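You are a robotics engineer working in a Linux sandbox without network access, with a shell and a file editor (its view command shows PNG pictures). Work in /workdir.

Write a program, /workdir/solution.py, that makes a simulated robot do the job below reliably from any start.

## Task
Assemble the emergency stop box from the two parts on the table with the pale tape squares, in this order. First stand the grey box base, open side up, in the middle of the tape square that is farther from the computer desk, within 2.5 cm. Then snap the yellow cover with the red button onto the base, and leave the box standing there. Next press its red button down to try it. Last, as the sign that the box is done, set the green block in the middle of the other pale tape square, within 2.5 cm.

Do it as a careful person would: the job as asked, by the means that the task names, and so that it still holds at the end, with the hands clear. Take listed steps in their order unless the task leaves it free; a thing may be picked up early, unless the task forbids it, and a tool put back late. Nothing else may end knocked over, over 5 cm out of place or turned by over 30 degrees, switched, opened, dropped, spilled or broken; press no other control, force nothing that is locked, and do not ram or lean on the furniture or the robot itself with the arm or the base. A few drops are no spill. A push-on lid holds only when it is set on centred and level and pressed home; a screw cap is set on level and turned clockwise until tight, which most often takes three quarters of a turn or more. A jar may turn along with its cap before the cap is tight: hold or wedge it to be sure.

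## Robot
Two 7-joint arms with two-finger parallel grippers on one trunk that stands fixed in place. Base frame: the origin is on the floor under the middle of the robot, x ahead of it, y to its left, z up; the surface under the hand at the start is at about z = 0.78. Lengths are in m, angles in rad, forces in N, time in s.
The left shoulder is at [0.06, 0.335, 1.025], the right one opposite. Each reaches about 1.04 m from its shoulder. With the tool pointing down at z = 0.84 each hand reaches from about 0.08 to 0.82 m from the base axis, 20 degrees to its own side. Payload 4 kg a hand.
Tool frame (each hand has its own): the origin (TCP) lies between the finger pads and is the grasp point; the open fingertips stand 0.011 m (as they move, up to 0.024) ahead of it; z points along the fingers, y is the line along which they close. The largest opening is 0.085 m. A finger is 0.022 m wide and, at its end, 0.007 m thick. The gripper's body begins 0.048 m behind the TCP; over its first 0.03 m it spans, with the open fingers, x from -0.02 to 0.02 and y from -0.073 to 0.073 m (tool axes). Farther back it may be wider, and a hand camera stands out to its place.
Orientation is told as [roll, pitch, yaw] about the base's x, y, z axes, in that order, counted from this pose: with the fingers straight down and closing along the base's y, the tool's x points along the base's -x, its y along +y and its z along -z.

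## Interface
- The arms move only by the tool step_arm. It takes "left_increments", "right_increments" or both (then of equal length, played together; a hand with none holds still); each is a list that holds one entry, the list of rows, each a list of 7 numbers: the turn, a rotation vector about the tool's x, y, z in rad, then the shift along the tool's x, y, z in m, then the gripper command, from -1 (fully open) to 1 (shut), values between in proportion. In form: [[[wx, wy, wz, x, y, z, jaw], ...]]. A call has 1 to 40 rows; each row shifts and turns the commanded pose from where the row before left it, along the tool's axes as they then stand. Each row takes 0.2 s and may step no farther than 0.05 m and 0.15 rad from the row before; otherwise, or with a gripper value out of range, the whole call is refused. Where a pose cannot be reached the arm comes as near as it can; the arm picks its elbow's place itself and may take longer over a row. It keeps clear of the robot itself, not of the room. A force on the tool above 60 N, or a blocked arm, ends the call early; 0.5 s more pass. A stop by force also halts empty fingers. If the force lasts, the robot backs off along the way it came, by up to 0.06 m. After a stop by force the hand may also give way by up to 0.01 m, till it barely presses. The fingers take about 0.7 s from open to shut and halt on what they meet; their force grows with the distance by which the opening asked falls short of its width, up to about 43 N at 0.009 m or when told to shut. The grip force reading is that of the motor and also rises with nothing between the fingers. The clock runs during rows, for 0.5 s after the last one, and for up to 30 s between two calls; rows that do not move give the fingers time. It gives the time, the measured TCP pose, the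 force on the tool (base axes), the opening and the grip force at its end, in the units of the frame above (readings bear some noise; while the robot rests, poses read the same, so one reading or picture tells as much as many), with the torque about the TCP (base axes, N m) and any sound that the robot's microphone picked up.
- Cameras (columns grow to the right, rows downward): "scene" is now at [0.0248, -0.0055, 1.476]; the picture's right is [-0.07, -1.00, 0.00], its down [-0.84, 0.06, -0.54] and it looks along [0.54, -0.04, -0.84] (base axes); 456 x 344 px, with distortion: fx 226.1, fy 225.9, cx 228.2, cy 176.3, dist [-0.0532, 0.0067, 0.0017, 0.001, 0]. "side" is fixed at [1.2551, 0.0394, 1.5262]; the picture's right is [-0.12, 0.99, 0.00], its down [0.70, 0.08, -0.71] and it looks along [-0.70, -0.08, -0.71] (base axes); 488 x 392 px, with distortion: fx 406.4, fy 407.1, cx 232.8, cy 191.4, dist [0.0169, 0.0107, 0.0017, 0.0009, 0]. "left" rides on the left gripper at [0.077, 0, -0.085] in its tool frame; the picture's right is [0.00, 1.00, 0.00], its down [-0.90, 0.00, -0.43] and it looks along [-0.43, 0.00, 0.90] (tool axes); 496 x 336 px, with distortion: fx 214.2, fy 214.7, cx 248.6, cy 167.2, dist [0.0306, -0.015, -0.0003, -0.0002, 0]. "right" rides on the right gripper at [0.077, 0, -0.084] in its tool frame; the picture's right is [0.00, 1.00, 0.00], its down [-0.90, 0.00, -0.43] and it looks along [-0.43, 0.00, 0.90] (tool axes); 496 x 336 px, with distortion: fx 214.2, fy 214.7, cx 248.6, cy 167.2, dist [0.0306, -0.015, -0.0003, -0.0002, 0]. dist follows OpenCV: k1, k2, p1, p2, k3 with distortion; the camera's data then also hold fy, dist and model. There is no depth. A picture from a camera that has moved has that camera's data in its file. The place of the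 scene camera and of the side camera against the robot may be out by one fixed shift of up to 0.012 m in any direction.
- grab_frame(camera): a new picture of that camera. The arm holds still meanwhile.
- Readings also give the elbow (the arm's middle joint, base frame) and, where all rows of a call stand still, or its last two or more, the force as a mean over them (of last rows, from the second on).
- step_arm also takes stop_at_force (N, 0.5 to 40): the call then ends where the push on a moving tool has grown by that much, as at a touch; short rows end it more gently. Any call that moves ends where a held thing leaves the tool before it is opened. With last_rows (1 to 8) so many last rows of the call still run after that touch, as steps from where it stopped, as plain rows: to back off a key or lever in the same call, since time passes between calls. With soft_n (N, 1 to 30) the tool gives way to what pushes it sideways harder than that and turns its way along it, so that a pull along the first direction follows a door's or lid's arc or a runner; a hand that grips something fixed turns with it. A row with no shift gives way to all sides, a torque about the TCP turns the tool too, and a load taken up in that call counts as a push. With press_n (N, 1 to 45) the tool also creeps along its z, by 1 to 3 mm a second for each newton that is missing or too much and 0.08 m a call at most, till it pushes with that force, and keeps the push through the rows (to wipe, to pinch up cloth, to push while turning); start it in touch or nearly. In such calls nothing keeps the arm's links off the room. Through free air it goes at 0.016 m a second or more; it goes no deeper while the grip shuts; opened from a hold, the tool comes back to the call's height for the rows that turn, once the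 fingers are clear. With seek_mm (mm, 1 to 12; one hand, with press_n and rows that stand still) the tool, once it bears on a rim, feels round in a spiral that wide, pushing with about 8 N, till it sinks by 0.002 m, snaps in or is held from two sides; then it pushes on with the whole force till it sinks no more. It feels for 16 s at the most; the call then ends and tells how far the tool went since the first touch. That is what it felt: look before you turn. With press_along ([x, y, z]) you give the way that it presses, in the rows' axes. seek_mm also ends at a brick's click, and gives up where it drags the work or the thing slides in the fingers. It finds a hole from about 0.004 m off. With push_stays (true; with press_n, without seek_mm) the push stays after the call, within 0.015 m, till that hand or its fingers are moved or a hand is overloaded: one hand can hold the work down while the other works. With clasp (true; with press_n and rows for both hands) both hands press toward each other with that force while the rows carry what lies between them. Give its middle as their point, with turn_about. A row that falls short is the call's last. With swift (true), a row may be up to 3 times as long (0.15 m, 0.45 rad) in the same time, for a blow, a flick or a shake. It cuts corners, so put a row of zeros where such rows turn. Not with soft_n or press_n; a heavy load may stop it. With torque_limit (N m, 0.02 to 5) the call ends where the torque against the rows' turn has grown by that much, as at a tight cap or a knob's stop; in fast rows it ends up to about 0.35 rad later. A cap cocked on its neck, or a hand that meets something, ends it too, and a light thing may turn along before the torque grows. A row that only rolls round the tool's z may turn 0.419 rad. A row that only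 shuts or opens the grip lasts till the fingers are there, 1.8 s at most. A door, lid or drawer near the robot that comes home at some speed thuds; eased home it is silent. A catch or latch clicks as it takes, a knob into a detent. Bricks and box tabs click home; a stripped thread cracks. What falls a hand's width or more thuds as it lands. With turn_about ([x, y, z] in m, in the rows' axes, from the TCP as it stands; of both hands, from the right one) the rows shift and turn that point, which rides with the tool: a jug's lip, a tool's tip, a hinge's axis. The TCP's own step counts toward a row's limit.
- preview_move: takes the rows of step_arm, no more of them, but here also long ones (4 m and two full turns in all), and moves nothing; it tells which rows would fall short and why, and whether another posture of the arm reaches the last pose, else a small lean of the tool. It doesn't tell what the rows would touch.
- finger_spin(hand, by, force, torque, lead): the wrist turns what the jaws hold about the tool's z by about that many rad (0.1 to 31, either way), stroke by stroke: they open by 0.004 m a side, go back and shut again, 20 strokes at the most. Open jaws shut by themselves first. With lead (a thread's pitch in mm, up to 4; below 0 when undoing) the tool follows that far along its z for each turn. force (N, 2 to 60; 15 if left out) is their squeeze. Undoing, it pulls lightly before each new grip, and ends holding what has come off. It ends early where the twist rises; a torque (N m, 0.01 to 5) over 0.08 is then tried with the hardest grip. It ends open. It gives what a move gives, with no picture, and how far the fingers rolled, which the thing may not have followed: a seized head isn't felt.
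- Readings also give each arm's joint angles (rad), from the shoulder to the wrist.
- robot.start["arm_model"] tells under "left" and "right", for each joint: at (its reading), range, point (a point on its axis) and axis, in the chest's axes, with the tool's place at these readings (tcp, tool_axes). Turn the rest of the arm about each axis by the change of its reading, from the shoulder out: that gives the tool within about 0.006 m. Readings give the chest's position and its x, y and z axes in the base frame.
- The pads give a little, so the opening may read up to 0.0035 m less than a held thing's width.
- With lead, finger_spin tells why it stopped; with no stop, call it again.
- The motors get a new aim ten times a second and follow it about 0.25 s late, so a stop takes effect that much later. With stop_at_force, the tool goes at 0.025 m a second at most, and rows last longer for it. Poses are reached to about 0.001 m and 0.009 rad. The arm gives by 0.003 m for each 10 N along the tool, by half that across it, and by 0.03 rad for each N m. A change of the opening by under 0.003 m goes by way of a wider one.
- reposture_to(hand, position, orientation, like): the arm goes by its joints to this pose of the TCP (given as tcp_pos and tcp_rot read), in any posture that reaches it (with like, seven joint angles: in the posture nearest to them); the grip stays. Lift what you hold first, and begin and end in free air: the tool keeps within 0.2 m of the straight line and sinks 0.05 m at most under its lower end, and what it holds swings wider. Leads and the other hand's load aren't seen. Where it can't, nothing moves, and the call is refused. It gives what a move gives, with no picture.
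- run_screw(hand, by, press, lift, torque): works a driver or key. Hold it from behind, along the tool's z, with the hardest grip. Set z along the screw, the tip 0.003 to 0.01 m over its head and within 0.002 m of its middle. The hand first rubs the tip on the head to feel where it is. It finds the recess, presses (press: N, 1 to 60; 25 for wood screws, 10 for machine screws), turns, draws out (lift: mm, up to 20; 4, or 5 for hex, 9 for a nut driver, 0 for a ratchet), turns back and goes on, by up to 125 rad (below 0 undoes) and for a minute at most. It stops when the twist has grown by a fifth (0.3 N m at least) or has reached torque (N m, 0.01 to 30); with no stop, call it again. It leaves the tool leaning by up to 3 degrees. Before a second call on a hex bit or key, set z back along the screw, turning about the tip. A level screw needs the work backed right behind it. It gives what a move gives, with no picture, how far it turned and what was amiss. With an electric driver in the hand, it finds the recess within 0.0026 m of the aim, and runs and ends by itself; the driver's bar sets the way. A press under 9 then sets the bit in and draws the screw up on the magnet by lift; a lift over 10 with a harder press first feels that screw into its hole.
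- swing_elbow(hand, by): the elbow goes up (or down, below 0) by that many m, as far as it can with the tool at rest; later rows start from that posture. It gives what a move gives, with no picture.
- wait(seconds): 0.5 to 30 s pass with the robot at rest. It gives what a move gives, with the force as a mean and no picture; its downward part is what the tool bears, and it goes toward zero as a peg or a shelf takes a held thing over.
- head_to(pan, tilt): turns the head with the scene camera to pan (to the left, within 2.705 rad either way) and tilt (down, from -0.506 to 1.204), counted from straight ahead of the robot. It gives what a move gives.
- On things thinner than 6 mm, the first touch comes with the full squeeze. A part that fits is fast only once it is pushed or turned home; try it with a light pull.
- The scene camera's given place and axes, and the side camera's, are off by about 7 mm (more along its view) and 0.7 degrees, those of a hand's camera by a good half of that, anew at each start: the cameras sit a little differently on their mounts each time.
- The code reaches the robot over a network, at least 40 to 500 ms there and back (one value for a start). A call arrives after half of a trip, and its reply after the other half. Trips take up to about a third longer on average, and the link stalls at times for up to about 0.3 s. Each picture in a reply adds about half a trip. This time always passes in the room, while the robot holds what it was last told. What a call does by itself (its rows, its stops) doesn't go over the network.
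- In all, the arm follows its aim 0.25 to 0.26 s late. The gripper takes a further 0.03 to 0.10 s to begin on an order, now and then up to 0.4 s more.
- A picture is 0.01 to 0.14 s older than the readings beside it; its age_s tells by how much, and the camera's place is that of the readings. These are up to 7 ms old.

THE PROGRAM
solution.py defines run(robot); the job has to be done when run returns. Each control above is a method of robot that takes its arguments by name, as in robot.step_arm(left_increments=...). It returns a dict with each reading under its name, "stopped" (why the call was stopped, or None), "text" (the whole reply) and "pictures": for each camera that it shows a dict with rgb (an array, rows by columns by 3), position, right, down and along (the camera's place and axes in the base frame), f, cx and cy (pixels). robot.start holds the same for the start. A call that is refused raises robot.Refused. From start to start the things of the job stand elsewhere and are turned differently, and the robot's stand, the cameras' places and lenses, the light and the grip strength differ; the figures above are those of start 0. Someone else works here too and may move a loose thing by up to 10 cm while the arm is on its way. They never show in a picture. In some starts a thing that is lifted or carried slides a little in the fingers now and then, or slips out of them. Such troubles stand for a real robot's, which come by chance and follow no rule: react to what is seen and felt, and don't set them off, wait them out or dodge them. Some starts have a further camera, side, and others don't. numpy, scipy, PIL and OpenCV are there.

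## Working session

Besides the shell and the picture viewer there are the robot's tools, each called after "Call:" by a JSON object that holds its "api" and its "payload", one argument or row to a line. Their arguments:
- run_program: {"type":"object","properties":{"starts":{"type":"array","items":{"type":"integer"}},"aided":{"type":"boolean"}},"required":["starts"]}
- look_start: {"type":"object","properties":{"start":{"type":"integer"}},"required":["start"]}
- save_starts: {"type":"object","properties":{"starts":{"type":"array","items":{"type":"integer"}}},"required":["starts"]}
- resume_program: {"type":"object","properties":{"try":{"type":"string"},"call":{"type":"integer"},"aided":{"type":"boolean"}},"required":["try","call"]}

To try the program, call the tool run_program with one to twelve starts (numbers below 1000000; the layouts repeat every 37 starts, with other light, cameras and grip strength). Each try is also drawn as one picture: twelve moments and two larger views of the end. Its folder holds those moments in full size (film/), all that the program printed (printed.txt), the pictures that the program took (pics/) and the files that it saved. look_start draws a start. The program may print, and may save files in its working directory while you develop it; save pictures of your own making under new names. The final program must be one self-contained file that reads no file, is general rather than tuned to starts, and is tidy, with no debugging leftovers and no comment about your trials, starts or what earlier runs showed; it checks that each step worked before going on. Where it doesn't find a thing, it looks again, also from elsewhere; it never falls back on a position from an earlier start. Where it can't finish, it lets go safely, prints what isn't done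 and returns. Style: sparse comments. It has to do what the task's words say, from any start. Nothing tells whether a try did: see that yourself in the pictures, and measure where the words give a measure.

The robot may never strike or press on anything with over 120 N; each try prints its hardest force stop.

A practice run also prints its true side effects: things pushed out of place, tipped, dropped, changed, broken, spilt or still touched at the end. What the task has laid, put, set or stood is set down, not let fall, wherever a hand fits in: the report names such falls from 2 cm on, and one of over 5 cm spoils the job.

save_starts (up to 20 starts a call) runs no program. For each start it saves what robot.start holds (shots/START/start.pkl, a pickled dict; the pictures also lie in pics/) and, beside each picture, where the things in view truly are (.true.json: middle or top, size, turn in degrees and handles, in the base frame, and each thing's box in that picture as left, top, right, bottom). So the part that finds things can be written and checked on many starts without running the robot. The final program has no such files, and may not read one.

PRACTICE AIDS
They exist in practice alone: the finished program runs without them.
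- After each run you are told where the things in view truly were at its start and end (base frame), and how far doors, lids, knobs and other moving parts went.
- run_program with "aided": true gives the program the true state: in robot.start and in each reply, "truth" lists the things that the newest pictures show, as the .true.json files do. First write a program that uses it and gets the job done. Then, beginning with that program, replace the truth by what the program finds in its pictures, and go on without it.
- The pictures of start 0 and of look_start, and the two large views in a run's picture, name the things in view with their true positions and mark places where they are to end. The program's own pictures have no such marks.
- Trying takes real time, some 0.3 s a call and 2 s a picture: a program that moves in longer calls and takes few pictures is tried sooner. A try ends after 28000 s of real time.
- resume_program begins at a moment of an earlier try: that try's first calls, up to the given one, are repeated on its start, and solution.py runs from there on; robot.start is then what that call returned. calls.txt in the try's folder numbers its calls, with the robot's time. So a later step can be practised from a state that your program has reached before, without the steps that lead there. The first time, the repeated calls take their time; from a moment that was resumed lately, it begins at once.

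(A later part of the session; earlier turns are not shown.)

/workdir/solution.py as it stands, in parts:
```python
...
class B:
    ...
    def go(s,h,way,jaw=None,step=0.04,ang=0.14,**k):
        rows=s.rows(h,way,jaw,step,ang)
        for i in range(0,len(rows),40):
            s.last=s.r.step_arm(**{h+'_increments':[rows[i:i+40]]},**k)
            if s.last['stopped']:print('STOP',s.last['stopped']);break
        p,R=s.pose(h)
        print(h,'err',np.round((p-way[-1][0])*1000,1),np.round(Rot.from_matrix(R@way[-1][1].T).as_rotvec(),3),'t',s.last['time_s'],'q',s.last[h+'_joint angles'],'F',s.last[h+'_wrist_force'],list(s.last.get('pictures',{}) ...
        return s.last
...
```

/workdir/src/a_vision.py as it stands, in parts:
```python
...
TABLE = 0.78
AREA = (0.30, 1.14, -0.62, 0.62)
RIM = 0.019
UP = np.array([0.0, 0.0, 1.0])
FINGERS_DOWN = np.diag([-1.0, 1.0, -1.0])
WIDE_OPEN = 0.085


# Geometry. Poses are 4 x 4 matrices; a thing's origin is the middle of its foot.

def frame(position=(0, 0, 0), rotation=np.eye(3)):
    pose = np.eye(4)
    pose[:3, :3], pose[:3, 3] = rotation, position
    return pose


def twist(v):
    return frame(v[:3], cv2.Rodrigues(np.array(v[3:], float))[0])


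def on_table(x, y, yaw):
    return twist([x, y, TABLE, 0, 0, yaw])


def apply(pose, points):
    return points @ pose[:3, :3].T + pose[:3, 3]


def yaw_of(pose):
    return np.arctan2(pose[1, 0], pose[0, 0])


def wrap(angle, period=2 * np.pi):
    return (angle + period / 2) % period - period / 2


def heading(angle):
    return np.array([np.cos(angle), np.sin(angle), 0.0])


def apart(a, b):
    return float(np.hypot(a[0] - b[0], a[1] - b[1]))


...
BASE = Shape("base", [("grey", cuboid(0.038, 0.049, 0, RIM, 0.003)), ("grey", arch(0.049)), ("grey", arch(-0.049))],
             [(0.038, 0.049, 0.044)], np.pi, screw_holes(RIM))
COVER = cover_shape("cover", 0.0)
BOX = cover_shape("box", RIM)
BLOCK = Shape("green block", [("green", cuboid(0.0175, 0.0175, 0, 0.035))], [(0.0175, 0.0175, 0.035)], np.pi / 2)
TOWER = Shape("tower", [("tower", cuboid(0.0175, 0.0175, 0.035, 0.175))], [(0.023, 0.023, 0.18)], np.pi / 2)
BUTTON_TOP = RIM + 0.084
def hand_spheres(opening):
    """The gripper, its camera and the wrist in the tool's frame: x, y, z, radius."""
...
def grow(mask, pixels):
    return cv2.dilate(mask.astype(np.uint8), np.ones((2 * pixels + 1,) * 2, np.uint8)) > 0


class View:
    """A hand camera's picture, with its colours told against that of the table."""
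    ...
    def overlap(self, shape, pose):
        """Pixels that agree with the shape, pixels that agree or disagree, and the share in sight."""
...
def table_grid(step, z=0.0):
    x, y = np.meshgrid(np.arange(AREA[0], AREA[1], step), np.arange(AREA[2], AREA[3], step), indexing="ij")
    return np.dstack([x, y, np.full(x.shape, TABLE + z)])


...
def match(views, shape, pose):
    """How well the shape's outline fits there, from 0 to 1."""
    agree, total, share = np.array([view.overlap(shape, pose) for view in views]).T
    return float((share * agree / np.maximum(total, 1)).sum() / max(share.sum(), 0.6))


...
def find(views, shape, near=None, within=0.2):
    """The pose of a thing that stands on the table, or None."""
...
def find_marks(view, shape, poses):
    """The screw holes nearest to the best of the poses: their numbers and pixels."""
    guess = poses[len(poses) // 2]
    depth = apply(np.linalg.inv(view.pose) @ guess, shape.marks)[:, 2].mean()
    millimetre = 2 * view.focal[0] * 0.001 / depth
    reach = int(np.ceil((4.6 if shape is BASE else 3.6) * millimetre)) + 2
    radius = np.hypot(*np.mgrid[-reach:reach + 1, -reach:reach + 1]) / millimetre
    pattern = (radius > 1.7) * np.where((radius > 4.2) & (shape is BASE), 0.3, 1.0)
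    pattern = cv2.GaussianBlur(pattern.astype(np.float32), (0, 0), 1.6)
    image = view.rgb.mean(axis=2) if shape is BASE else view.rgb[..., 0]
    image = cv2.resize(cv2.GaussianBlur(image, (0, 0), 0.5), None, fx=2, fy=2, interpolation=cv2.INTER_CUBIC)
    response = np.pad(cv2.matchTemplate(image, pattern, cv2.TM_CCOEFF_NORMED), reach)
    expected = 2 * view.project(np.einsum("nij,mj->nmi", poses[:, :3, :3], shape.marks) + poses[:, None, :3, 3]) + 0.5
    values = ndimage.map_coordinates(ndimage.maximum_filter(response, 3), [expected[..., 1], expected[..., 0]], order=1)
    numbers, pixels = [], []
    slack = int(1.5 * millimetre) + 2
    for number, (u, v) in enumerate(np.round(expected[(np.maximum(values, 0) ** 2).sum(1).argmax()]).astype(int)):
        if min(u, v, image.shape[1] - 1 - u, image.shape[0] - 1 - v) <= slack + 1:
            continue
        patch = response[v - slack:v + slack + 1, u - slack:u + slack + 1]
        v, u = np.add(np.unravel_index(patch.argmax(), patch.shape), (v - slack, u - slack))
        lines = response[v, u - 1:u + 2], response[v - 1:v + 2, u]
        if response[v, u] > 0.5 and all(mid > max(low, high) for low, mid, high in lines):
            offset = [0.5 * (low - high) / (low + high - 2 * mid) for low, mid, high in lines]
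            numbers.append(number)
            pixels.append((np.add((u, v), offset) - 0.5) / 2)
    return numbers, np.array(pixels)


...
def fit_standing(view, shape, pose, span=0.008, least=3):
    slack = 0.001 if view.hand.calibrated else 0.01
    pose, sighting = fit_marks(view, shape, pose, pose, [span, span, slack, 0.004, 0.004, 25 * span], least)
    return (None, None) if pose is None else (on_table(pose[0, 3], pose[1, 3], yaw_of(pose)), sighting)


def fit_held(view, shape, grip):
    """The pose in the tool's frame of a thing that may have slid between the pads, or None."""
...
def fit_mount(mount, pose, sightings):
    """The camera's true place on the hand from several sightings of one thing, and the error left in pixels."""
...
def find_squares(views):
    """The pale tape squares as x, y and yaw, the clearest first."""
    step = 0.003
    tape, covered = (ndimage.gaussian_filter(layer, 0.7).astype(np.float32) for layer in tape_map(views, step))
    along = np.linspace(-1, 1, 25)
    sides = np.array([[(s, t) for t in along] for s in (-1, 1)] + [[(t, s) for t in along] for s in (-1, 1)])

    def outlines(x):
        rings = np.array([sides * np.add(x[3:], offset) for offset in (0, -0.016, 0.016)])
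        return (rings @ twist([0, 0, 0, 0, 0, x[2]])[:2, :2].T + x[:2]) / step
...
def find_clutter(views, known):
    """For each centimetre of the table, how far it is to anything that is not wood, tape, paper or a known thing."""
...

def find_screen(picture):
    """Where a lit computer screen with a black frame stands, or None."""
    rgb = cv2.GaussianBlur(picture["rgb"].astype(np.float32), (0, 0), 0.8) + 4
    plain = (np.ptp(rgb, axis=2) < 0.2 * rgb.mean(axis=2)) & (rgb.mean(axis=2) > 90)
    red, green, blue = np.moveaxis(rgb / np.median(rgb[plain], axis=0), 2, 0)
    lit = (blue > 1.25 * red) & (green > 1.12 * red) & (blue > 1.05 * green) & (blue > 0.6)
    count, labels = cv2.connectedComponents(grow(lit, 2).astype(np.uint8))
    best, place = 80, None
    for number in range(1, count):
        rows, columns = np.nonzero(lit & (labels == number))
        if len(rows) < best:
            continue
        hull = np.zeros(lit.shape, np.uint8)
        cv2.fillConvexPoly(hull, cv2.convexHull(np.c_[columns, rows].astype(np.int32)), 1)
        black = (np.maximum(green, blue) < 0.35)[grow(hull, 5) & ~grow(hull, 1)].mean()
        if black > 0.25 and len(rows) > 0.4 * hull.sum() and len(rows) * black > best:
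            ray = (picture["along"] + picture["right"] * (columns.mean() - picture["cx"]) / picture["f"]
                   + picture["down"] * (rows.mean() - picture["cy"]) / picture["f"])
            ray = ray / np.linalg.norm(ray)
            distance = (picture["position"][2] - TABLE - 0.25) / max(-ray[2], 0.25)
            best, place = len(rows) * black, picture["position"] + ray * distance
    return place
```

```bash
cd /workdir; python - <<'E'
import json,glob,pickle,numpy as np
for f in sorted(glob.glob('runs/009*/log.pkl')):
    T=pickle.load(open(f,'rb'))[-1];print(np.round(np.subtract(T['blue wooden block']['centre'],T['near tape square']['top']),3),T['blue wooden block']['yaw'])
out={}
for s in range(37):
    T={}
    for f in glob.glob(f'/workdir/shots/{s}/pics/*.true.json'):
        for t in json.load(open(f))['things']: T[t['name']]=t
    g=lambda n:T[n].get('centre',T[n].get('top'))[:2]+[T[n]['yaw']] if n in T else None
    sq=g('near tape square') or list(np.add(g('far tape square'),[0.163,-0.308,0]))
    out[s]=dict(base=g('switch box base'),cover=[sq[0]-0.161,sq[1]-0.057,0],block=g('green wooden block'),box_sq=sq,block_sq=[sq[0]-0.163,sq[1]+0.308,0],tower=[sq[0]+0.136,sq[1]+0.401,0])
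    o=out[s]
    if s>20:print(s,o['base'],o['block'],o['box_sq'][:2])
json.dump(out,open('/workdir/dev/layouts.json','w'))
E
sed -n 1,12p runs/005_start0/calls.txt | cut -c1-200; python - <<'E'
import pickle
L=pickle.load(open('/workdir/runs/005_start0/log.pkl','rb'))
print({k:(v if k not in('text','truth') else '') for k,v in L[3][3].items()})
E
```

```text
[0.136 0.379 0.157] -1.0
[0.136 0.437 0.157] -1.0
[0.094 0.292 0.157] -1.0
[0.236 0.292 0.157] -1.0
21 [0.623, 0.156, 150.0] [0.906, 0.236, -110.0] [0.831, -0.063]
22 [0.531, 0.077, -165.0] [0.651, 0.272, 48.0] [0.781, -0.113]
23 [0.642, 0.097, -10.0] [0.975, 0.154, 147.0] [0.831, -0.163]
24 [0.609, 0.036, -128.0] [0.802, 0.204, -39.0] [0.831, -0.163]
25 [0.601, 0.312, -133.0] [0.794, 0.256, -74.0] [0.781, -0.063]
26 [0.577, 0.324, -110.0] [0.762, 0.299, -41.0] [0.831, -0.063]
27 [0.543, -0.056, 76.0] [0.804, 0.084, 50.0] [0.781, -0.163]
28 [0.627, 0.034, -126.0] [0.753, 0.149, -92.0] [0.831, -0.113]
29 [0.89, 0.232, -130.0] [0.763, 0.263, 161.0] [0.831, -0.113]
30 [0.708, 0.068, 53.0] [0.861, 0.087, -66.0] [0.831, -0.163]
31 [0.734, 0.024, 38.0] [0.947, 0.091, 142.0] [0.881, -0.163]
32 [0.581, 0.218, -95.0] [0.706, 0.14, -160.0] [0.831, -0.113]
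33 [0.771, 0.184, 44.0] [0.973, 0.226, -22.0] [0.831, -0.113]
34 [0.631, 0.217, 136.0] [0.73, 0.097, -122.0] [0.781, -0.163]
35 [0.774, 0.148, -163.0] [0.865, 0.16, 133.0] [0.881, -0.113]
36 [0.718, 0.04, -128.0] [0.926, 0.066, 15.0] [0.831, -0.163]
1 2.1 s step_arm
2 5.1 s step_arm
3 5.3 s grab_frame
4 6.2 s step_arm
5 9.2 s step_arm
6 9.3 s grab_frame
7 11.0 s step_arm
8 11.1 s grab_frame
9 12.2 s step_arm
10 12.4 s grab_frame
11 16.3 s step_arm
12 17.1 s step_arm
{'stopped': None, 'text': '', 'time_s': 12.2, 'left_tcp_pos': [0.3481, 0.3995, 1.1003], 'left_tcp_rot': [0.0, -0.002, 0.801], 'left_wrist_force': [0.2, 0.4, -0.6], 'left_torque': [0.02, 0.0, -0.07], 'left_width': 0.0854, 'left_grasp_force': 0.1, 'left_joint angles': [-0.623, -0.031, -0.365, 1.712, -0.01, 1.457, 2.599], 'left_elbow': [0.0428, 0.3238, 1.4447], 'right_tcp_pos': [0.5218, -0.0484, 0.843], 'right_tcp_rot': [0.002, 0.501, -1.009], 'right_wrist_force': [1.5, -0.1, -1.1], 'right_torque': [0.01, 0.0, 0.0], 'right_width': 0.0763, 'right_grasp_force': 42.4, 'right_joint angles': [-0.133, 1.012, -0.836, 1.365, 0.215, 1.044, 1.592], 'right_elbow': [0.4108, -0.384, 1.2526], "right joints allow a turn about the tool's z of": [5.411, -2.094], 'chest position': [-0.0001, -0.0001, 1.0247], 'chest axes': [[1.0, 0.0, 0.0], [0.0, 1.0, 0.0], [0.0, 0.0, 1.0]], 'head pan, tilt': [-0.068, 0.995], 'truth': ''}
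```

```bash
cd /workdir; cat > src/b_job.py <<'E'
# Moving. A stance is the tool's x, y, z, the way that its camera side faces, and its lean that way.

class Mishap(Exception):
    """Something went wrong that another try may mend."""


def tool_poses(stances):
    x, y, z, facing, lean = np.atleast_2d(stances).T
    cf, sf, cl, sl, zero = np.cos(facing), np.sin(facing), np.cos(lean), np.sin(lean), 0 * x
    return np.moveaxis([[cl * cf, sf, sl * cf, x], [cl * sf, -cf, sl * sf, y],
                        [sl, zero, -cl, z], [zero, zero, zero, zero + 1]], 2, 0)


def stance_of(tool):
    facing = np.arctan2(tool[..., 0, 1], -tool[..., 1, 1])
    lean = np.arctan2(tool[..., 0, 2] * np.cos(facing) + tool[..., 1, 2] * np.sin(facing), -tool[..., 2, 2])
    return np.stack([tool[..., 0, 3], tool[..., 1, 3], tool[..., 2, 3], facing, lean], -1)


def raised(stance, by):
    return stance + np.array([0, 0, by, 0, 0])


def hovering(stance):
    """Above and a little behind a stance, clear of the low things and with a good view of its place."""
    x, y, z, facing, lean = np.moveaxis(stance, -1, 0)
    return np.stack([x - 0.05 * np.cos(facing), y - 0.05 * np.sin(facing),
                     np.maximum(z + 0.03, TABLE + 0.135), facing, lean], -1)


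def between(start, end, step, turn=0.11):
    change = np.subtract(end, start)
    count = max(np.linalg.norm(change[:3]) / step, np.linalg.norm(change[3:]) / turn, 1)
    return np.linspace(start, end, int(np.ceil(count)) + 1)


def swept(spheres, stances):
    poses = tool_poses(stances)
    centres = np.einsum("nij,mj->nmi", poses[:, :3, :3], spheres[:, :3]) + poses[:, None, :3, 3]
    return np.c_[centres.reshape(-1, 3), np.tile(spheres[:, 3], len(poses))]


def footprint(shape, pose):
    a, b, _ = shape.solids[0]
    points = np.array([(x, y, 0.004) for x in np.linspace(-a, a, 4) for y in np.linspace(-b, b, 5)])
    return np.c_[apply(pose, points), np.full(len(points), 0.004)]


@dataclass
class Grip:
    shape: Shape
    hold: np.ndarray  # the thing's pose in the tool's frame
    widths: tuple
    opening: float
    cost: float

    def stance(self, pose):
        return stance_of(pose @ np.linalg.inv(self.hold))


def grips(shape, sides_only=False):
    def grip(turn, lean, back, height, widths, opening, cost, side=0.0):
        spot = height * UP - back * heading(turn) + side * heading(turn + np.pi / 2)
        return Grip(shape, np.linalg.inv(tool_poses([*spot, turn, lean])[0]), widths, opening, cost)

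    lengthwise, crosswise = (np.pi / 2, -np.pi / 2), (0, np.pi)
    if shape is BLOCK:
        return [grip(turn + skew, lean, 0.005 * lean, 0.029, (0.03, 0.052), 0.07, 6 * abs(skew) + 2 * abs(lean - 0.5))
                for turn in lengthwise + crosswise for skew in (0, -0.2, 0.2, -0.4, 0.4)
                for lean in (0.1, 0.3, 0.5, 0.7, 0.85, 1.0, 1.15)]
    if shape is BASE:
        by_sides = [grip(turn, lean, back, 0.023, (0.071, 0.081), WIDE_OPEN, 3 * abs(lean - 0.5) + 60 * (back - 0.01))
                    for turn in lengthwise for back in (0.01, 0.02, 0.03) for lean in (0.35, 0.5, 0.6, 0.7, 0.8, 0.95)
                    if lean < 0.75 or back > 0.015]
        by_arch = [grip(turn, lean, 0.024 * np.sin(lean) - 0.004, 0.05, (-0.001, 0.012), 0.03, 5 + abs(lean - 0.5), side)
                   for turn in crosswise for side in (-0.047, 0.047) for lean in (0.3, 0.5, 0.7, 0.9)]
        return by_sides + by_arch
    foot = RIM if shape is BOX else 0.0
    by_sides = [grip(turn, lean, 0.019, foot + 0.035, (0.071, 0.081), WIDE_OPEN, 8 * (lean - 0.5))
                for turn in lengthwise for lean in (0.5, 0.6, 0.7)]
    by_button = [grip(turn, lean, 0.0, foot + 0.076, (0.028, 0.045), 0.07, 8 + abs(lean - 0.5))
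                 for turn in np.arange(8) * np.pi / 4 for lean in (0.5, 0.7, 0.9)]
    return by_sides if sides_only else by_sides + by_button


class Link:
    """The robot's controls, its newest readings and the sounds that it has heard."""

    def __init__(self, robot):
        self.robot, self.reading, self.sounds = robot, robot.start, ""

    def call(self, control, **arguments):
        self.reading = getattr(self.robot, control)(**arguments)
        self.sounds += f" {self.reading.get('heard') or ''}"
        return self.reading

    def picture(self, camera):
        self.call("wait", seconds=0.5)
        return self.robot.grab_frame(camera=camera)["pictures"][camera]


class Hand:
    UPPER_ARM, FOREARM, WRIST = 0.421, 0.314, 0.31

    def __init__(self, link, name):
        self.link, self.name = link, name
        self.side = 1 if name == "left" else -1
        self.shoulder = np.array([0.06, 0.335 * self.side, 1.025])
        self.parking = np.array([0.48, 0.46 * self.side, 1.08, 0, 0])
        picture = link.reading["pictures"][name]
        camera = frame(picture["position"], np.c_[picture["right"], picture["down"], picture["along"]])
        self.mount = np.linalg.inv(self.tool) @ camera
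        self.calibrated, self.jaw, self.grip = False, -1.0, None

    def read(self, what):
        return self.link.reading[f"{self.name}_{what}"]

    @property
    def tool(self):
        return frame(self.read("tcp_pos"), Rotation.from_euler("xyz", self.read("tcp_rot")).as_matrix() @ FINGERS_DOWN)

    @property
    def stance(self):
        stance = stance_of(self.tool)
        stance[3] = wrap(stance[3] + 0.5 * self.side) - 0.5 * self.side  # the wrists start wound to opposite sides
        return stance

    @property
    def opening(self):
        return self.read("width")

    @property
    def load_pose(self):
        return self.tool @ self.grip.hold

    def spheres(self):
        spheres = hand_spheres(self.opening)
        return np.vstack([spheres, footprint(self.grip.shape, self.grip.hold)]) if self.grip else spheres

    def strain(self, stances, limit=0.724):
        """How awkward each stance is for the arm; infinite where it is out of reach."""
        poses = tool_poses(stances)
        wrist = poses[:, :3, 3] - self.WRIST * poses[:, :3, 2] - self.shoulder
        reach, bearing = np.linalg.norm(wrist, axis=1), np.arctan2(wrist[:, 1], wrist[:, 0])
        rise = np.arcsin(wrist[:, 2] / reach) + np.arccos(np.minimum(
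            (self.UPPER_ARM ** 2 + reach ** 2 - self.FOREARM ** 2) / (2 * self.UPPER_ARM * reach), 1))
        elbow = self.UPPER_ARM * np.c_[np.cos(rise) * np.cos(bearing), np.cos(rise) * np.sin(bearing), np.sin(rise)]
        bend = np.arccos(np.clip(((wrist - elbow) * poses[:, :3, 2]).sum(1) / self.FOREARM, -1, 1))
        turn = abs(np.atleast_2d(stances)[:, 3] - bearing)
        excess = [(reach - 0.67) / 0.03, (turn - 1.0) / 0.8, (0.4 - bend) / 0.22, (rise - 1.15) / 0.2]
        beyond = (reach > limit) | (turn > 2.2) | (bend > 1.9) | (rise > 1.5)
        return np.where(beyond, np.inf, (np.maximum(excess, 0) ** 2).sum(0))

    def play(self, rows, touch=None):
        options = {"stop_at_force": touch} if touch else {}
        stopped = self.link.call("step_arm", **{f"{self.name}_increments": [rows]}, **options)["stopped"]
        if stopped and not (touch and "as much as was asked" in stopped):
            raise Mishap(stopped)
        return bool(stopped)

    def move(self, stance, step=0.04, touch=None):
        """Go in a straight line. With touch (N), tell whether a push of that size ended the move."""
        for _ in range(5):
            way = between(self.stance, stance, step)
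            poses = tool_poses(way[:41])
            roll = Rotation.from_matrix(poses[0, :3, :3].T @ self.tool[:3, :3]).as_rotvec()
            fading = np.maximum(1 - np.arange(len(poses)) * 0.03 / max(np.linalg.norm(roll), 0.03), 0)
            poses[:, :3, :3] = poses[:, :3, :3] @ Rotation.from_rotvec(np.outer(fading, roll)).as_matrix()
            steps = np.linalg.inv(poses[:-1]) @ poses[1:]
            rows = np.c_[Rotation.from_matrix(steps[:, :3, :3]).as_rotvec(), steps[:, :3, 3], np.full(len(steps), self.jaw)]
            if self.play(rows.tolist(), touch):
                return True
            if len(way) <= 41:
                break
        return False

    def is_at(self, stance, distance, angle):
        offset = np.linalg.inv(tool_poses(stance)[0]) @ self.tool
        return np.linalg.norm(offset[:3, 3]) < distance and Rotation.from_matrix(offset[:3, :3]).magnitude() < angle

    def settle(self, stance):
        for _ in range(4):
            if self.is_at(stance, 0.0008, 0.005):
                return
            self.move(stance, 0.015)
        if not self.is_at(stance, 0.003, 0.02):
            raise Mishap(f"the {self.name} hand falls short of its place")

    def set_jaw(self, opening):
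        jaw = 1 - 2 * opening / WIDE_OPEN
        if jaw != self.jaw:
            self.jaw = jaw
            self.play([[0, 0, 0, 0, 0, 0, jaw]])

    def ease_off(self):
        for _ in range(5):
            push = self.link.call("wait", seconds=0.5)[f"{self.name}_wrist_force"][2]
            if push < 2:
                return
            self.move(raised(self.stance, min(push / 2000, 0.008)))

    def look(self):
        return View(self.link.picture(self.name), self)


class Table:
    """What is known to stand on the table, and ways to move among it."""

    def __init__(self, hands):
        self.hands, self.things, self.squares = hands, {}, []
        self.clutter = np.ones(table_grid(0.01).shape[:2])

    def gap(self, spheres, without=()):
        centres, gaps = spheres[:, :3], []
        for shape, pose in self.things.items():
            if shape not in without:
                local = abs(apply(np.linalg.inv(pose), centres))
                gaps += [np.linalg.norm(np.maximum(local - solid, 0), axis=1) for solid in shape.solids]
        cells = (centres[:, :2] - (AREA[0], AREA[2])).T / 0.01
        gaps.append(np.hypot(ndimage.map_coordinates(self.clutter, cells, order=1, mode="nearest"),
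                             np.maximum(centres[:, 2] - TABLE - 0.1, 0)))
        return float((np.min(gaps, axis=0) - spheres[:, 3]).min())

    def route(self, hand, end):
        """The lowest and shortest free way to a stance, as its corners."""
        start, spheres = hand.stance, hand.spheres()
        needed = min(0.015, self.gap(swept(spheres, [start, end])) - 0.002)
        floor = max(start[2], end[2]) if hand.grip else min(start[2], end[2])
        detours = [np.zeros(3)] + [reach * heading(angle) for reach in (0.07, 0.14, 0.22) for angle in np.arange(8) * np.pi / 4]
        ways = []
        for lift in (0, 0.026, 0.045, 0.09, 0.15, 0.22):
            first, last = (raised(stance, max(floor + lift - stance[2], 0)) for stance in (start, end))
            for detour in detours:
                corners = [start, first, *([(first + last) / 2 + np.r_[detour, 0, 0]] if detour.any() else []), last, end]
                length = np.linalg.norm(np.diff(corners, axis=0)[:, :3], axis=1).sum()
                ways.append((length + 0.2 * np.linalg.norm(detour) + (5 * lift if hand.grip else 0), corners))
        for _, corners in sorted(ways, key=lambda way: way[0]):
            legs = [(a, b) for a, b in zip(corners, corners[1:]) if abs(b - a).max() > 1e-4]
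            stances = np.vstack([end] + [between(a, b, 0.012, 0.08) for a, b in legs])
            reachable = np.isfinite(hand.strain(stances, 0.731)) | ~np.isfinite(hand.strain(start, 0.731))
            if reachable.all() and self.gap(swept(spheres, stances)) >= needed:
                return [b for _, b in legs]
        raise Mishap(f"no free way for the {hand.name} hand")

    def effort(self, hand, grip, pose, without=()):
        """How hard it is to take or leave a thing there; infinite where it can't be done."""
        stance = grip.stance(pose)
        strain = hand.strain([stance, hovering(stance)]).max()
        if not np.isfinite(strain):
            return np.inf
        gap = self.gap(swept(hand_spheres(grip.opening), between(hovering(stance), stance, 0.015)), (grip.shape, *without))
        return strain + (max(0.02 - gap, 0) / 0.01) ** 2 if gap > 0.001 else np.inf

    def best_goal(self, hand, grip, goals, without=()):
        """Of the goals, given as (pose, cost), the easiest one and its whole cost."""
        if not goals:
            return None, np.inf
        stances = grip.stance(np.array([pose for pose, _ in goals]))
        least = np.maximum(hand.strain(stances), hand.strain(hovering(stances))) + [cost for _, cost in goals]
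        best, total = None, np.inf
        for number in np.argsort(least):
            pose, cost = goals[number]
            if least[number] >= total:
                break
            cost += self.effort(hand, grip, pose, without)
            if cost < total and self.gap(footprint(grip.shape, pose), (grip.shape, *without)) > 0.003:
                best, total = pose, cost
        return best, total

    def plan(self, shape, goals, onto=()):
        """The hand, grip and goal with which a thing is moved most easily, or None."""
        options = [(grip.cost + self.effort(hand, grip, self.things[shape]), hand, grip)
                   for hand in self.hands for grip in grips(shape, bool(onto))]
        best, total = None, np.inf
        for cost, hand, grip in sorted(options, key=lambda option: option[0]):
            if cost >= total:
                break
            goal, rest = self.best_goal(hand, grip, goals, onto)
            if cost + rest < total:
                best, total = (hand, grip, goal), cost + rest
        return best

    def seating_cost(self, base):
        """How hard it is to set the cover on a base that stands there."""
        return min(grip.cost + self.effort(hand, grip, base @ frame(RIM * UP), (BASE,))
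                   for hand in self.hands for grip in grips(COVER, True))

    def free_places(self, shape, near):
        """Goals away from the squares and from other things, where either hand can take a thing again."""
        goals = []
        for x, y in itertools.product(np.arange(0.52, 0.73, 0.04), np.arange(-0.2, 0.21, 0.04)):
            gap = self.gap(np.array([[x, y, TABLE, np.hypot(*shape.solids[0][:2])]]), (shape,))
            if gap > 0.02 and all(apart((x, y), square) > 0.11 for square in self.squares):
                cost = 8 * apart((x, y), (0.6, 0)) + 3 * apart((x, y), near) + 40 * max(0.07 - gap, 0)
                goals += [(on_table(x, y, yaw), cost + 3 * np.cos(yaw) ** 2) for yaw in np.arange(16) * np.pi / 8]
        return goals


class Job:
    SURVEYS = ([(0.58, 0.2, 1.08, 0, 0.42), (0.68, 0.17, 1.08, 0, 0.75)],
               [(0.5, 0.1, 1.08, -0.5, 0.3), (0.72, 0.34, 1.08, -0.6, 0.6)])

    def __init__(self, robot):
        self.link = Link(robot)
        self.hands = [Hand(self.link, "left"), Hand(self.link, "right")]
        self.table = Table(self.hands)
        self.things = self.table.things
        self.views = [View(robot.start["pictures"][hand.name], hand) for hand in self.hands]
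        self.parts, self.lost, self.desk, self.tried = [BASE, COVER], True, None, False

    # Getting about

    def go(self, hand, stance):
        for corner in self.table.route(hand, np.array(stance, float)):
            hand.move(corner, 0.018 if hand.grip else 0.04)
            if not hand.is_at(corner, 0.015, 0.08):
                if hand.grip or min(corner[2], hand.stance[2]) < TABLE + 0.12:
                    raise Mishap(f"the {hand.name} hand falls short of its way")
                self.reposture(hand, raised(corner, max(TABLE + 0.3 - corner[2], 0)))
                raise Mishap(f"the {hand.name} arm needed another posture")

    def reposture(self, hand, stance):
        hand.move(raised(hand.stance, max(TABLE + 0.3 - hand.stance[2], 0)))
        tool = tool_poses(stance)[0]
        self.link.call("reposture_to", hand=hand.name, position=tool[:3, 3].tolist(),
                       orientation=Rotation.from_matrix(tool[:3, :3] @ FINGERS_DOWN).as_euler("xyz").tolist())

    def park(self, hand):
        if not hand.is_at(hand.parking, 0.02, 0.1):
            self.go(hand, hand.parking)

    def reach(self, hand, stance, opening=WIDE_OPEN):
        self.park(self.hands[1 - self.hands.index(hand)])
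        hand.set_jaw(opening)
        self.go(hand, stance)

    def viewpoints(self, hand, point, distance):
        """Stances from which the hand's camera looks down at a point, the easiest first."""
        stances = np.array([(0, 0, 0, facing, lean) for facing in np.arange(-2, 2.1, 0.2) for lean in (0.3, 0.45, 0.6, 0.8)])
        stances[:, :3] = point - tool_poses(stances)[:, :3, :3] @ apply(hand.mount, distance * UP)
        costs = hand.strain(stances) + 4 * abs(stances[:, 4] - 0.45) + 0.1 * abs(stances[:, 3])
        return [stances[n] for n in np.argsort(costs)
                if costs[n] < 3 and self.table.gap(swept(hand_spheres(WIDE_OPEN), stances[n])) > 0.02]

    def look_at(self, point):
        for hand in sorted(self.hands, key=lambda hand: apart(hand.shoulder, point)):
            for stance in self.viewpoints(hand, point, 0.24)[:1]:
                self.reach(hand, stance)
                return hand.look()
        raise Mishap("no place to look from")

    # Finding things

    def find_desk(self):
        for pans in ((0.75, -0.75), (0.3, -0.3, 1.2, -1.2)):
            screens = []
            for pan in pans:
                self.link.call("head_to", pan=pan, tilt=0.55)
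                screens += find_screens(self.link.picture("scene"))
            if screens:
                return max(screens, key=lambda screen: screen[0])[1]
            for hand in self.hands:
                self.park(hand)
        raise Mishap("the computer desk is not in sight")

    def survey(self):
        views, self.views = self.views, []
        for spots in self.SURVEYS:
            for hand in self.hands:
                for spot in spots:
                    self.go(hand, np.multiply(spot, (1, hand.side, 1, hand.side, 1)))
                    views.append(hand.look())
                self.park(hand)
            found = {shape: find(views, shape) for shape in (*self.parts, BLOCK, TOWER)}
            self.things.update({shape: pose for shape, pose in found.items() if pose is not None})
            squares = self.table.squares or find_squares(views)
            missing = [shape.name for shape in (*self.parts, BLOCK) if found[shape] is None]
            if len(squares) == 2 and not missing:
                break
        self.table.clutter = find_clutter(views, [item for item in self.things.items() if found[item[0]] is not None])
        if len(squares) < 2 or any(found[shape] is None for shape in self.parts):
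            raise Mishap("not found: " + ", ".join(missing + ["tape squares"] * (len(squares) < 2)))
        self.table.squares = sorted(squares, key=lambda square: -apart(square, self.desk))
        self.lost = False

    def measure(self, view, shape):
        """Find a thing anew near where it was; gives its pose and the sighting of its screw holes."""
        before = self.things[shape]
        pose = find([view], shape, before[:3, 3], 0.14)
        if pose is None:
            self.lost = True
            raise Mishap(f"the {shape.name} is not where it was")
        pose = on_table(*pose[:2, 3], yaw_of(before) + wrap(yaw_of(pose) - yaw_of(before), shape.period))
        fine, sighting = fit_standing(view, shape, pose) if shape.marks is not None else (None, None)
        self.things[shape] = pose if fine is None else fine
        self.notice_moves(view)
        return self.things[shape], sighting

    def notice_moves(self, view):
        for shape, pose in self.things.items():
            if view.overlap(shape, pose)[2] > 0.8 and match([view], shape, pose) < 0.35:
                moved = find([view], shape, pose[:3, 3], 0.14)
                self.things[shape] = pose if moved is None else moved

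    def calibrate(self, hand):
        """Find where the camera truly sits, from three looks at one of the parts."""
        choices = []
        for shape in self.parts:
            point = apply(self.things[shape], shape.marks.mean(0))
            near, far = self.viewpoints(hand, point, 0.22), self.viewpoints(hand, point, 0.29)
            near = sorted((s for s in near if far and abs(s[3] - far[0][3]) < 1), key=lambda stance: stance[3])
            if near:
                choices.append((near[-1][3] - near[0][3] + 0.3 * (shape is COVER), shape, [far[0], near[0], near[-1]]))
        _, shape, stances = max(choices, key=lambda choice: choice[0], default=(0, None, []))
        sightings = []
        for stance in stances:
            self.reach(hand, stance)
            sightings.append(self.measure(hand.look(), shape)[1])
        sightings = [sighting for sighting in sightings if sighting]
        if len(sightings) > 1:
            mount, error = fit_mount(hand.mount, self.things[shape], sightings)
            if error < 0.5 and np.linalg.norm((mount - hand.mount)[:3, 3]) < 0.018:
                hand.mount, hand.calibrated = mount, True
                self.measure(sightings[-1][0], shape)

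    def square(self, number):
        """The middle of a tape square, from a close look."""
        known = self.table.squares[number]
        view = self.look_at(np.r_[known[:2], TABLE + 0.04])
        self.notice_moves(view)
        for square in find_squares([view]):
            if apart(square, known) < 0.03:
                self.table.squares[number] = square
        return self.table.squares[number]

    # Handling things

    def pick(self, shape, goals, onto=()):
        """Take hold of a thing and lift it a little; gives the hand and the goal, or None if no hand can do it."""
        for _ in range(4):
            plan = self.table.plan(shape, goals, onto)
            if plan is None:
                return None
            hand, grip, goal = plan
            planned = self.things[shape]
            self.reach(hand, hovering(grip.stance(planned)), grip.opening)
            pose, _ = self.measure(hand.look(), shape)
            if (apart(pose[:3, 3], planned[:3, 3]) < 0.015 and abs(wrap(yaw_of(pose) - yaw_of(planned))) < 0.12
                    and np.isfinite(self.table.effort(hand, grip, pose))):
                break
        else:
            raise Mishap(f"the {shape.name} does not keep its place")
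        stance = grip.stance(pose)
        hand.settle(hovering(stance))
        if hand.move(stance, 0.005, touch=3):
            raise Mishap(f"the fingers met something on their way to the {shape.name}")
        hand.settle(stance)
        if match([hand.look()], shape, pose) < 0.55:
            raise Mishap(f"the {shape.name} is not between the fingers")
        hand.set_jaw(0)
        if not grip.widths[0] < hand.opening < grip.widths[1]:
            raise Mishap(f"the fingers did not close on the {shape.name}")
        hand.grip = grip
        del self.things[shape]
        hand.move(raised(hand.stance, CARRY), 0.005)
        return hand, goal

    def inspect(self, hand):
        """See how the load now sits in the fingers."""
        grip, view = hand.grip, hand.look()
        hold = fit_held(view, grip.shape, grip.hold)
        if hold is None or not grip.widths[0] < hand.opening < grip.widths[1]:
            raise Mishap(f"the {grip.shape.name} is not held as it should be")
        grip.hold = hold
        return view

    def release(self, hand, shape):
        pose, opening = hand.load_pose, hand.grip.opening
        self.things[shape] = on_table(*pose[:2, 3], yaw_of(pose))
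        hand.grip = None
        hand.set_jaw(opening)
        hand.move(hovering(hand.stance), 0.02)

    def lower(self, hand):
        """Down until the load stands; gives the height of its foot there."""
        height = hand.load_pose[2, 3] - TABLE
        hand.move(raised(hand.stance, -height - 0.012), 0.0025, touch=2.5)
        hand.ease_off()
        return hand.load_pose[2, 3] - TABLE

    def place(self, hand, goal):
        grip = hand.grip
        self.go(hand, raised(grip.stance(goal), CARRY))
        self.notice_moves(self.inspect(hand))
        if self.table.gap(footprint(grip.shape, goal)) < 0:
            raise Mishap(f"something has come into the way of the {grip.shape.name}")
        hand.settle(raised(grip.stance(goal), CARRY))
        self.lower(hand)
        self.release(hand, grip.shape)
        self.measure(hand.look(), grip.shape)

    def shift(self, shape, goals):
        taken = self.pick(shape, goals)
        if taken:
            self.place(*taken)
        return bool(taken)

    def make_way(self, shape, target):
        """No hand can take the thing to the target: move what hinders, or the thing to a handier place."""
        here = self.things[shape][:3, 3]
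        loose = [other for other in (BLOCK, COVER, BASE) if other in self.things and other is not shape
                 and not (other is BASE and self.stands_in(BASE, 0))]
        at_target = [other for other in loose if apart(self.things[other][:3, 3], target) < 0.13]
        at_hand = [other for other in loose if apart(self.things[other][:3, 3], here) < 0.16]
        for thing in at_target + [shape] + at_hand:
            if self.shift(thing, self.table.free_places(thing, self.things[thing][:3, 3])):
                return
        self.lost = True
        raise Mishap(f"no hand can move the {shape.name}")

    def recover(self):
        """Set down what is held, and take the hands out of the way of things."""
        for hand in self.hands:
            grip = hand.grip
            if grip and fit_held(hand.look(), grip.shape, grip.hold) is not None and hand.opening > grip.widths[0]:
                here = hand.load_pose
                level = on_table(*here[:2, 3], yaw_of(here))
                if self.table.gap(footprint(grip.shape, level)) < 0.003:
                    goal, _ = self.table.best_goal(hand, grip, self.table.free_places(grip.shape, here[:3, 3]))
                    if goal is not None:
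                        self.go(hand, raised(grip.stance(goal), CARRY))
                self.lower(hand)
            if grip:
                self.release(hand, grip.shape)
            elif hand.stance[2] < TABLE + 0.13:
                if hand.jaw == 1:
                    hand.set_jaw(0.07 if hand.opening < 0.06 else WIDE_OPEN)
                hand.move(hovering(hand.stance), 0.02)

    # The steps. Each gives True once it is seen to be done, and is called again otherwise.

    def stands_in(self, shape, number, within=0.015):
        return apart(self.things[shape][:3, 3], self.table.squares[number]) < within

    def prepare(self):
        for hand in self.hands:
            for _ in range(3):
                if not hand.calibrated:
                    self.calibrate(hand)
        return True

    def stand_base(self):
        if self.stands_in(BASE, 0) and np.isfinite(self.table.seating_cost(self.things[BASE])):
            return True
        x, y, _ = self.table.squares[0]
        poses = [on_table(x, y, yaw) for yaw in np.arange(48) * np.pi / 24]
        if not self.shift(BASE, [(pose, 1.5 * self.table.seating_cost(pose)) for pose in poses]):
            self.make_way(BASE, (x, y))
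        return False

    def snap_cover(self):
        if BOX in self.things:
            return True
        if not self.stand_base():
            return False
        seats = [(self.things[BASE] @ twist([0, 0, RIM, 0, 0, turn]), 0) for turn in (0, np.pi)]
        taken = self.pick(COVER, seats, (BASE,))
        if not taken:
            self.make_way(COVER, self.table.squares[0])
            return False
        hand, seat = taken
        for offset in (0, 0.0025, -0.0025):
            seat = self.sight_base(hand, seat)
            if self.push_home(hand, seat @ frame((0, offset, 0))):
                self.parts = [BOX]
                del self.things[BASE]
                self.release(hand, BOX)
                self.measure(hand.look(), BOX)
                return True
        raise Mishap("the cover does not snap in")

    def sight_base(self, hand, seat):
        """With the cover in hand beside the base, find exactly where it has to go."""
        back = -0.04 * heading(hand.grip.stance(seat)[3])
        sides = [frame(back) @ seat @ frame((side, 0, -RIM)) for side in (-0.115, 0.115)]
        beside, _ = self.table.best_goal(hand, hand.grip, [
            (pose, 5 * apart(pose[:3, 3], hand.stance)) for pose in sides], (BASE, BLOCK))
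        if beside is None:
            raise Mishap("no room beside the base")
        if apart(hand.load_pose[:3, 3], seat[:3, 3]) > 0.05:
            self.go(hand, raised(hand.grip.stance(beside), CARRY if self.table.gap(footprint(COVER, beside)) > 0.01 else OVER_BASE))
        self.go(hand, raised(hand.grip.stance(beside), OVER_BASE))
        base, _ = self.measure(self.inspect(hand), BASE)
        if not self.stands_in(BASE, 0, 0.019):
            raise Mishap("the base has left its square")
        return on_table(*base[:2, 3], yaw_of(seat) + wrap(yaw_of(base) - yaw_of(seat), np.pi)) @ frame(RIM * UP)

    def push_home(self, hand, seat):
        hand.move(raised(hand.grip.stance(seat), OVER_BASE - RIM), 0.012)
        self.inspect(hand)
        stance = hand.grip.stance(seat)
        hand.settle(raised(stance, OVER_BASE - RIM))
        self.link.sounds = ""
        hand.move(raised(stance, 0.005), 0.003, touch=6)
        if hand.stance[2] < stance[2] + 0.009:
            for force in (12, 20):
                if "snap" not in self.link.sounds:
                    hand.move(raised(hand.stance, -0.022), 0.0015, touch=force)
        hand.ease_off()
        if "snap" in self.link.sounds:
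            return True
        hand.move(raised(stance, OVER_BASE - RIM), 0.004)
        return False

    def try_button(self):
        view = self.look_at(self.things[BOX][:3, 3] + 0.06 * UP)
        hand, (box, _) = view.hand, self.measure(view, BOX)
        stances = np.array([(0, 0, 0, hand.stance[3], lean) for lean in (0.3, 0.4, 0.5, 0.6, 0.7, 0.8)])
        stances[:, :3] = box[:3, 3] + BUTTON_TOP * UP - tool_poses(stances)[:, :3, :3] @ (-0.006, 0, 0.024)
        stance = stances[np.argmin(hand.strain(stances) + stances[:, 4])]
        self.go(hand, raised(stance, 0.04))
        hand.set_jaw(0)
        hand.settle(raised(stance, 0.025))
        self.link.sounds = ""
        for force in (12, 20):
            if "click" not in self.link.sounds:
                hand.move(raised(stance, -0.02), 0.0015, touch=force)
        hand.move(raised(stance, 0.04), 0.01)
        if "click" not in self.link.sounds:
            raise Mishap("the button did not click")
        return True

    def keep_box(self):
        self.measure(self.look_at(self.things[BOX][:3, 3] + 0.06 * UP), BOX)
        return self.stands_in(BOX, 0, 0.02) or self.bring(BOX, self.table.squares[0])

    def set_block(self):
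        if BLOCK not in self.things:
            self.lost = True
            raise Mishap("the green block is not in sight")
        self.bring(BLOCK, self.square(1))
        return self.stands_in(BLOCK, 1)

    def bring(self, shape, square):
        if not self.shift(shape, [(on_table(*square[:2], yaw), 0) for yaw in np.arange(24) * np.pi / 12]):
            self.make_way(shape, square)
        return False

    def persist(self, step):
        for _ in range(10):
            try:
                self.recover()
                if self.desk is None:
                    self.desk = self.find_desk()
                if self.lost:
                    self.survey()
                if step():
                    return True
            except (Mishap, self.link.robot.Refused) as mishap:
                print(f"Trying again: {mishap}")
        return False

    def withdraw(self):
        self.recover()
        for hand in self.hands:
            self.park(hand)
        return True


def run(robot):
    job = Job(robot)
    steps = [("find the parts and the tape squares", job.prepare),
             ("stand the base in its square", job.stand_base),
             ("snap the cover onto the base", job.snap_cover),
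             ("press the red button", job.try_button),
             ("leave the box in its square", job.keep_box),
             ("set the green block in its square", job.set_block)]
    while steps and job.persist(steps[0][1]):
        steps.pop(0)
    job.withdraw()
    print("Not done: " + "; ".join(name for name, _ in steps) if steps else "The job is done.")
E
python - <<'E'
s=open('/workdir/src/a_vision.py').read()
s=s.replace("WIDE_OPEN = 0.085\n","WIDE_OPEN = 0.085\nCARRY = 0.018  # height of a load's foot on its way\nOVER_BASE = 0.058  # height of the cover's foot that clears the base's arches\n")
a=s.index("def find_screen(picture)")
s=s[:a]+'''def find_screens(picture):
    """Lit computer screens with a black frame, as how clearly each shows and where it stands."""
    rgb = cv2.GaussianBlur(picture["rgb"].astype(np.float32), (0, 0), 0.8) + 4
    plain = (np.ptp(rgb, axis=2) < 0.2 * rgb.mean(axis=2)) & (rgb.mean(axis=2) > 90)
    red, green, blue = np.moveaxis(rgb / np.median(rgb[plain] if plain.any() else [[180] * 3], axis=0), 2, 0)
    lit = (blue > 1.25 * red) & (green > 1.12 * red) & (blue > 1.05 * green) & (blue > 0.6)
    count, labels = cv2.connectedComponents(grow(lit, 2).astype(np.uint8))
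    screens = []
    for number in range(1, count):
        rows, columns = np.nonzero(lit & (labels == number))
        if len(rows) < 80:
            continue
        hull = np.zeros(lit.shape, np.uint8)
        cv2.fillConvexPoly(hull, cv2.convexHull(np.c_[columns, rows].astype(np.int32)), 1)
        black = (np.maximum(green, blue) < 0.35)[grow(hull, 5) & ~grow(hull, 1)].mean()
        if black > 0.25 and len(rows) > 0.4 * hull.sum() and len(rows) * black > 80:
            ray = (picture["along"] + picture["right"] * (columns.mean() - picture["cx"]) / picture["f"]
                   + picture["down"] * (rows.mean() - picture["cy"]) / picture["f"])
            ray = ray / np.linalg.norm(ray)
            distance = (picture["position"][2] - TABLE - 0.25) / max(-ray[2], 0.25)
            screens.append((len(rows) * black, picture["position"] + ray * distance))
    return screens
'''
open('/workdir/src/a_vision.py','w').write(s)
E
cat > dev/build.sh <<'E'
#!/bin/bash
cd /workdir
( cat src/a_vision.py; echo; echo; cat src/b_job.py ) > dev/prog.py
cp dev/prog.py solution.py
for f in "$@"; do ( echo; echo; cat $f ) >> solution.py; done
python -m py_compile solution.py && wc -l solution.py
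E
chmod +x dev/build.sh; dev/build.sh
cat > dev/tp.py <<'E'
import sys,json,pickle,time
sys.path[:0]=['dev']
from prog import *
np.set_printoptions(precision=2,suppress=True,linewidth=170)
L=json.load(open('dev/layouts.json'))
class R: start=pickle.load(open('shots/0/start.pkl','rb'))
J=Job(R);T=J.table
def P(v):return on_table(v[0],v[1],np.radians(v[2]))
def show(p,sh):
    if p is None:return 'NONE'
    h,g,goal=p;s=g.stance(T.things[sh]);e=g.stance(goal)
    return f"{h.name[0]} c{g.cost:.1f} az{s[3]:.1f} l{s[4]:.2f} e{T.effort(h,g,T.things[sh]):.1f}>az{e[3]:.1f} e{T.effort(h,g,goal,(BASE,)):.1f}"
if __name__=='__main__':
  for s,o in L.items():
    T.things.clear();T.things.update({BASE:P(o['base']),COVER:P(o['cover']),BLOCK:P(o['block'])})
    if apart(o['tower'],o['block'])>0.085 and apart(o['tower'],o['base'])>0.11:T.things[TOWER]=P(o['tower'])
    T.squares=[o['box_sq'],o['block_sq']];t0=time.time();out=[]
    x,y,_=o['box_sq']
    for k in range(2):
        goals=[(p,1.5*T.seating_cost(p)) for p in [on_table(x,y,yaw) for yaw in np.arange(48)*np.pi/24]]
        p=T.plan(BASE,goals)
        if p: out.append(show(p,BASE));T.things[BASE]=p[2];break
        p=T.plan(BASE,T.free_places(BASE,T.things[BASE][:3,3]));out.append('via '+show(p,BASE))
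        if p:T.things[BASE]=p[2];out.append(str(p[2][:2,3]))
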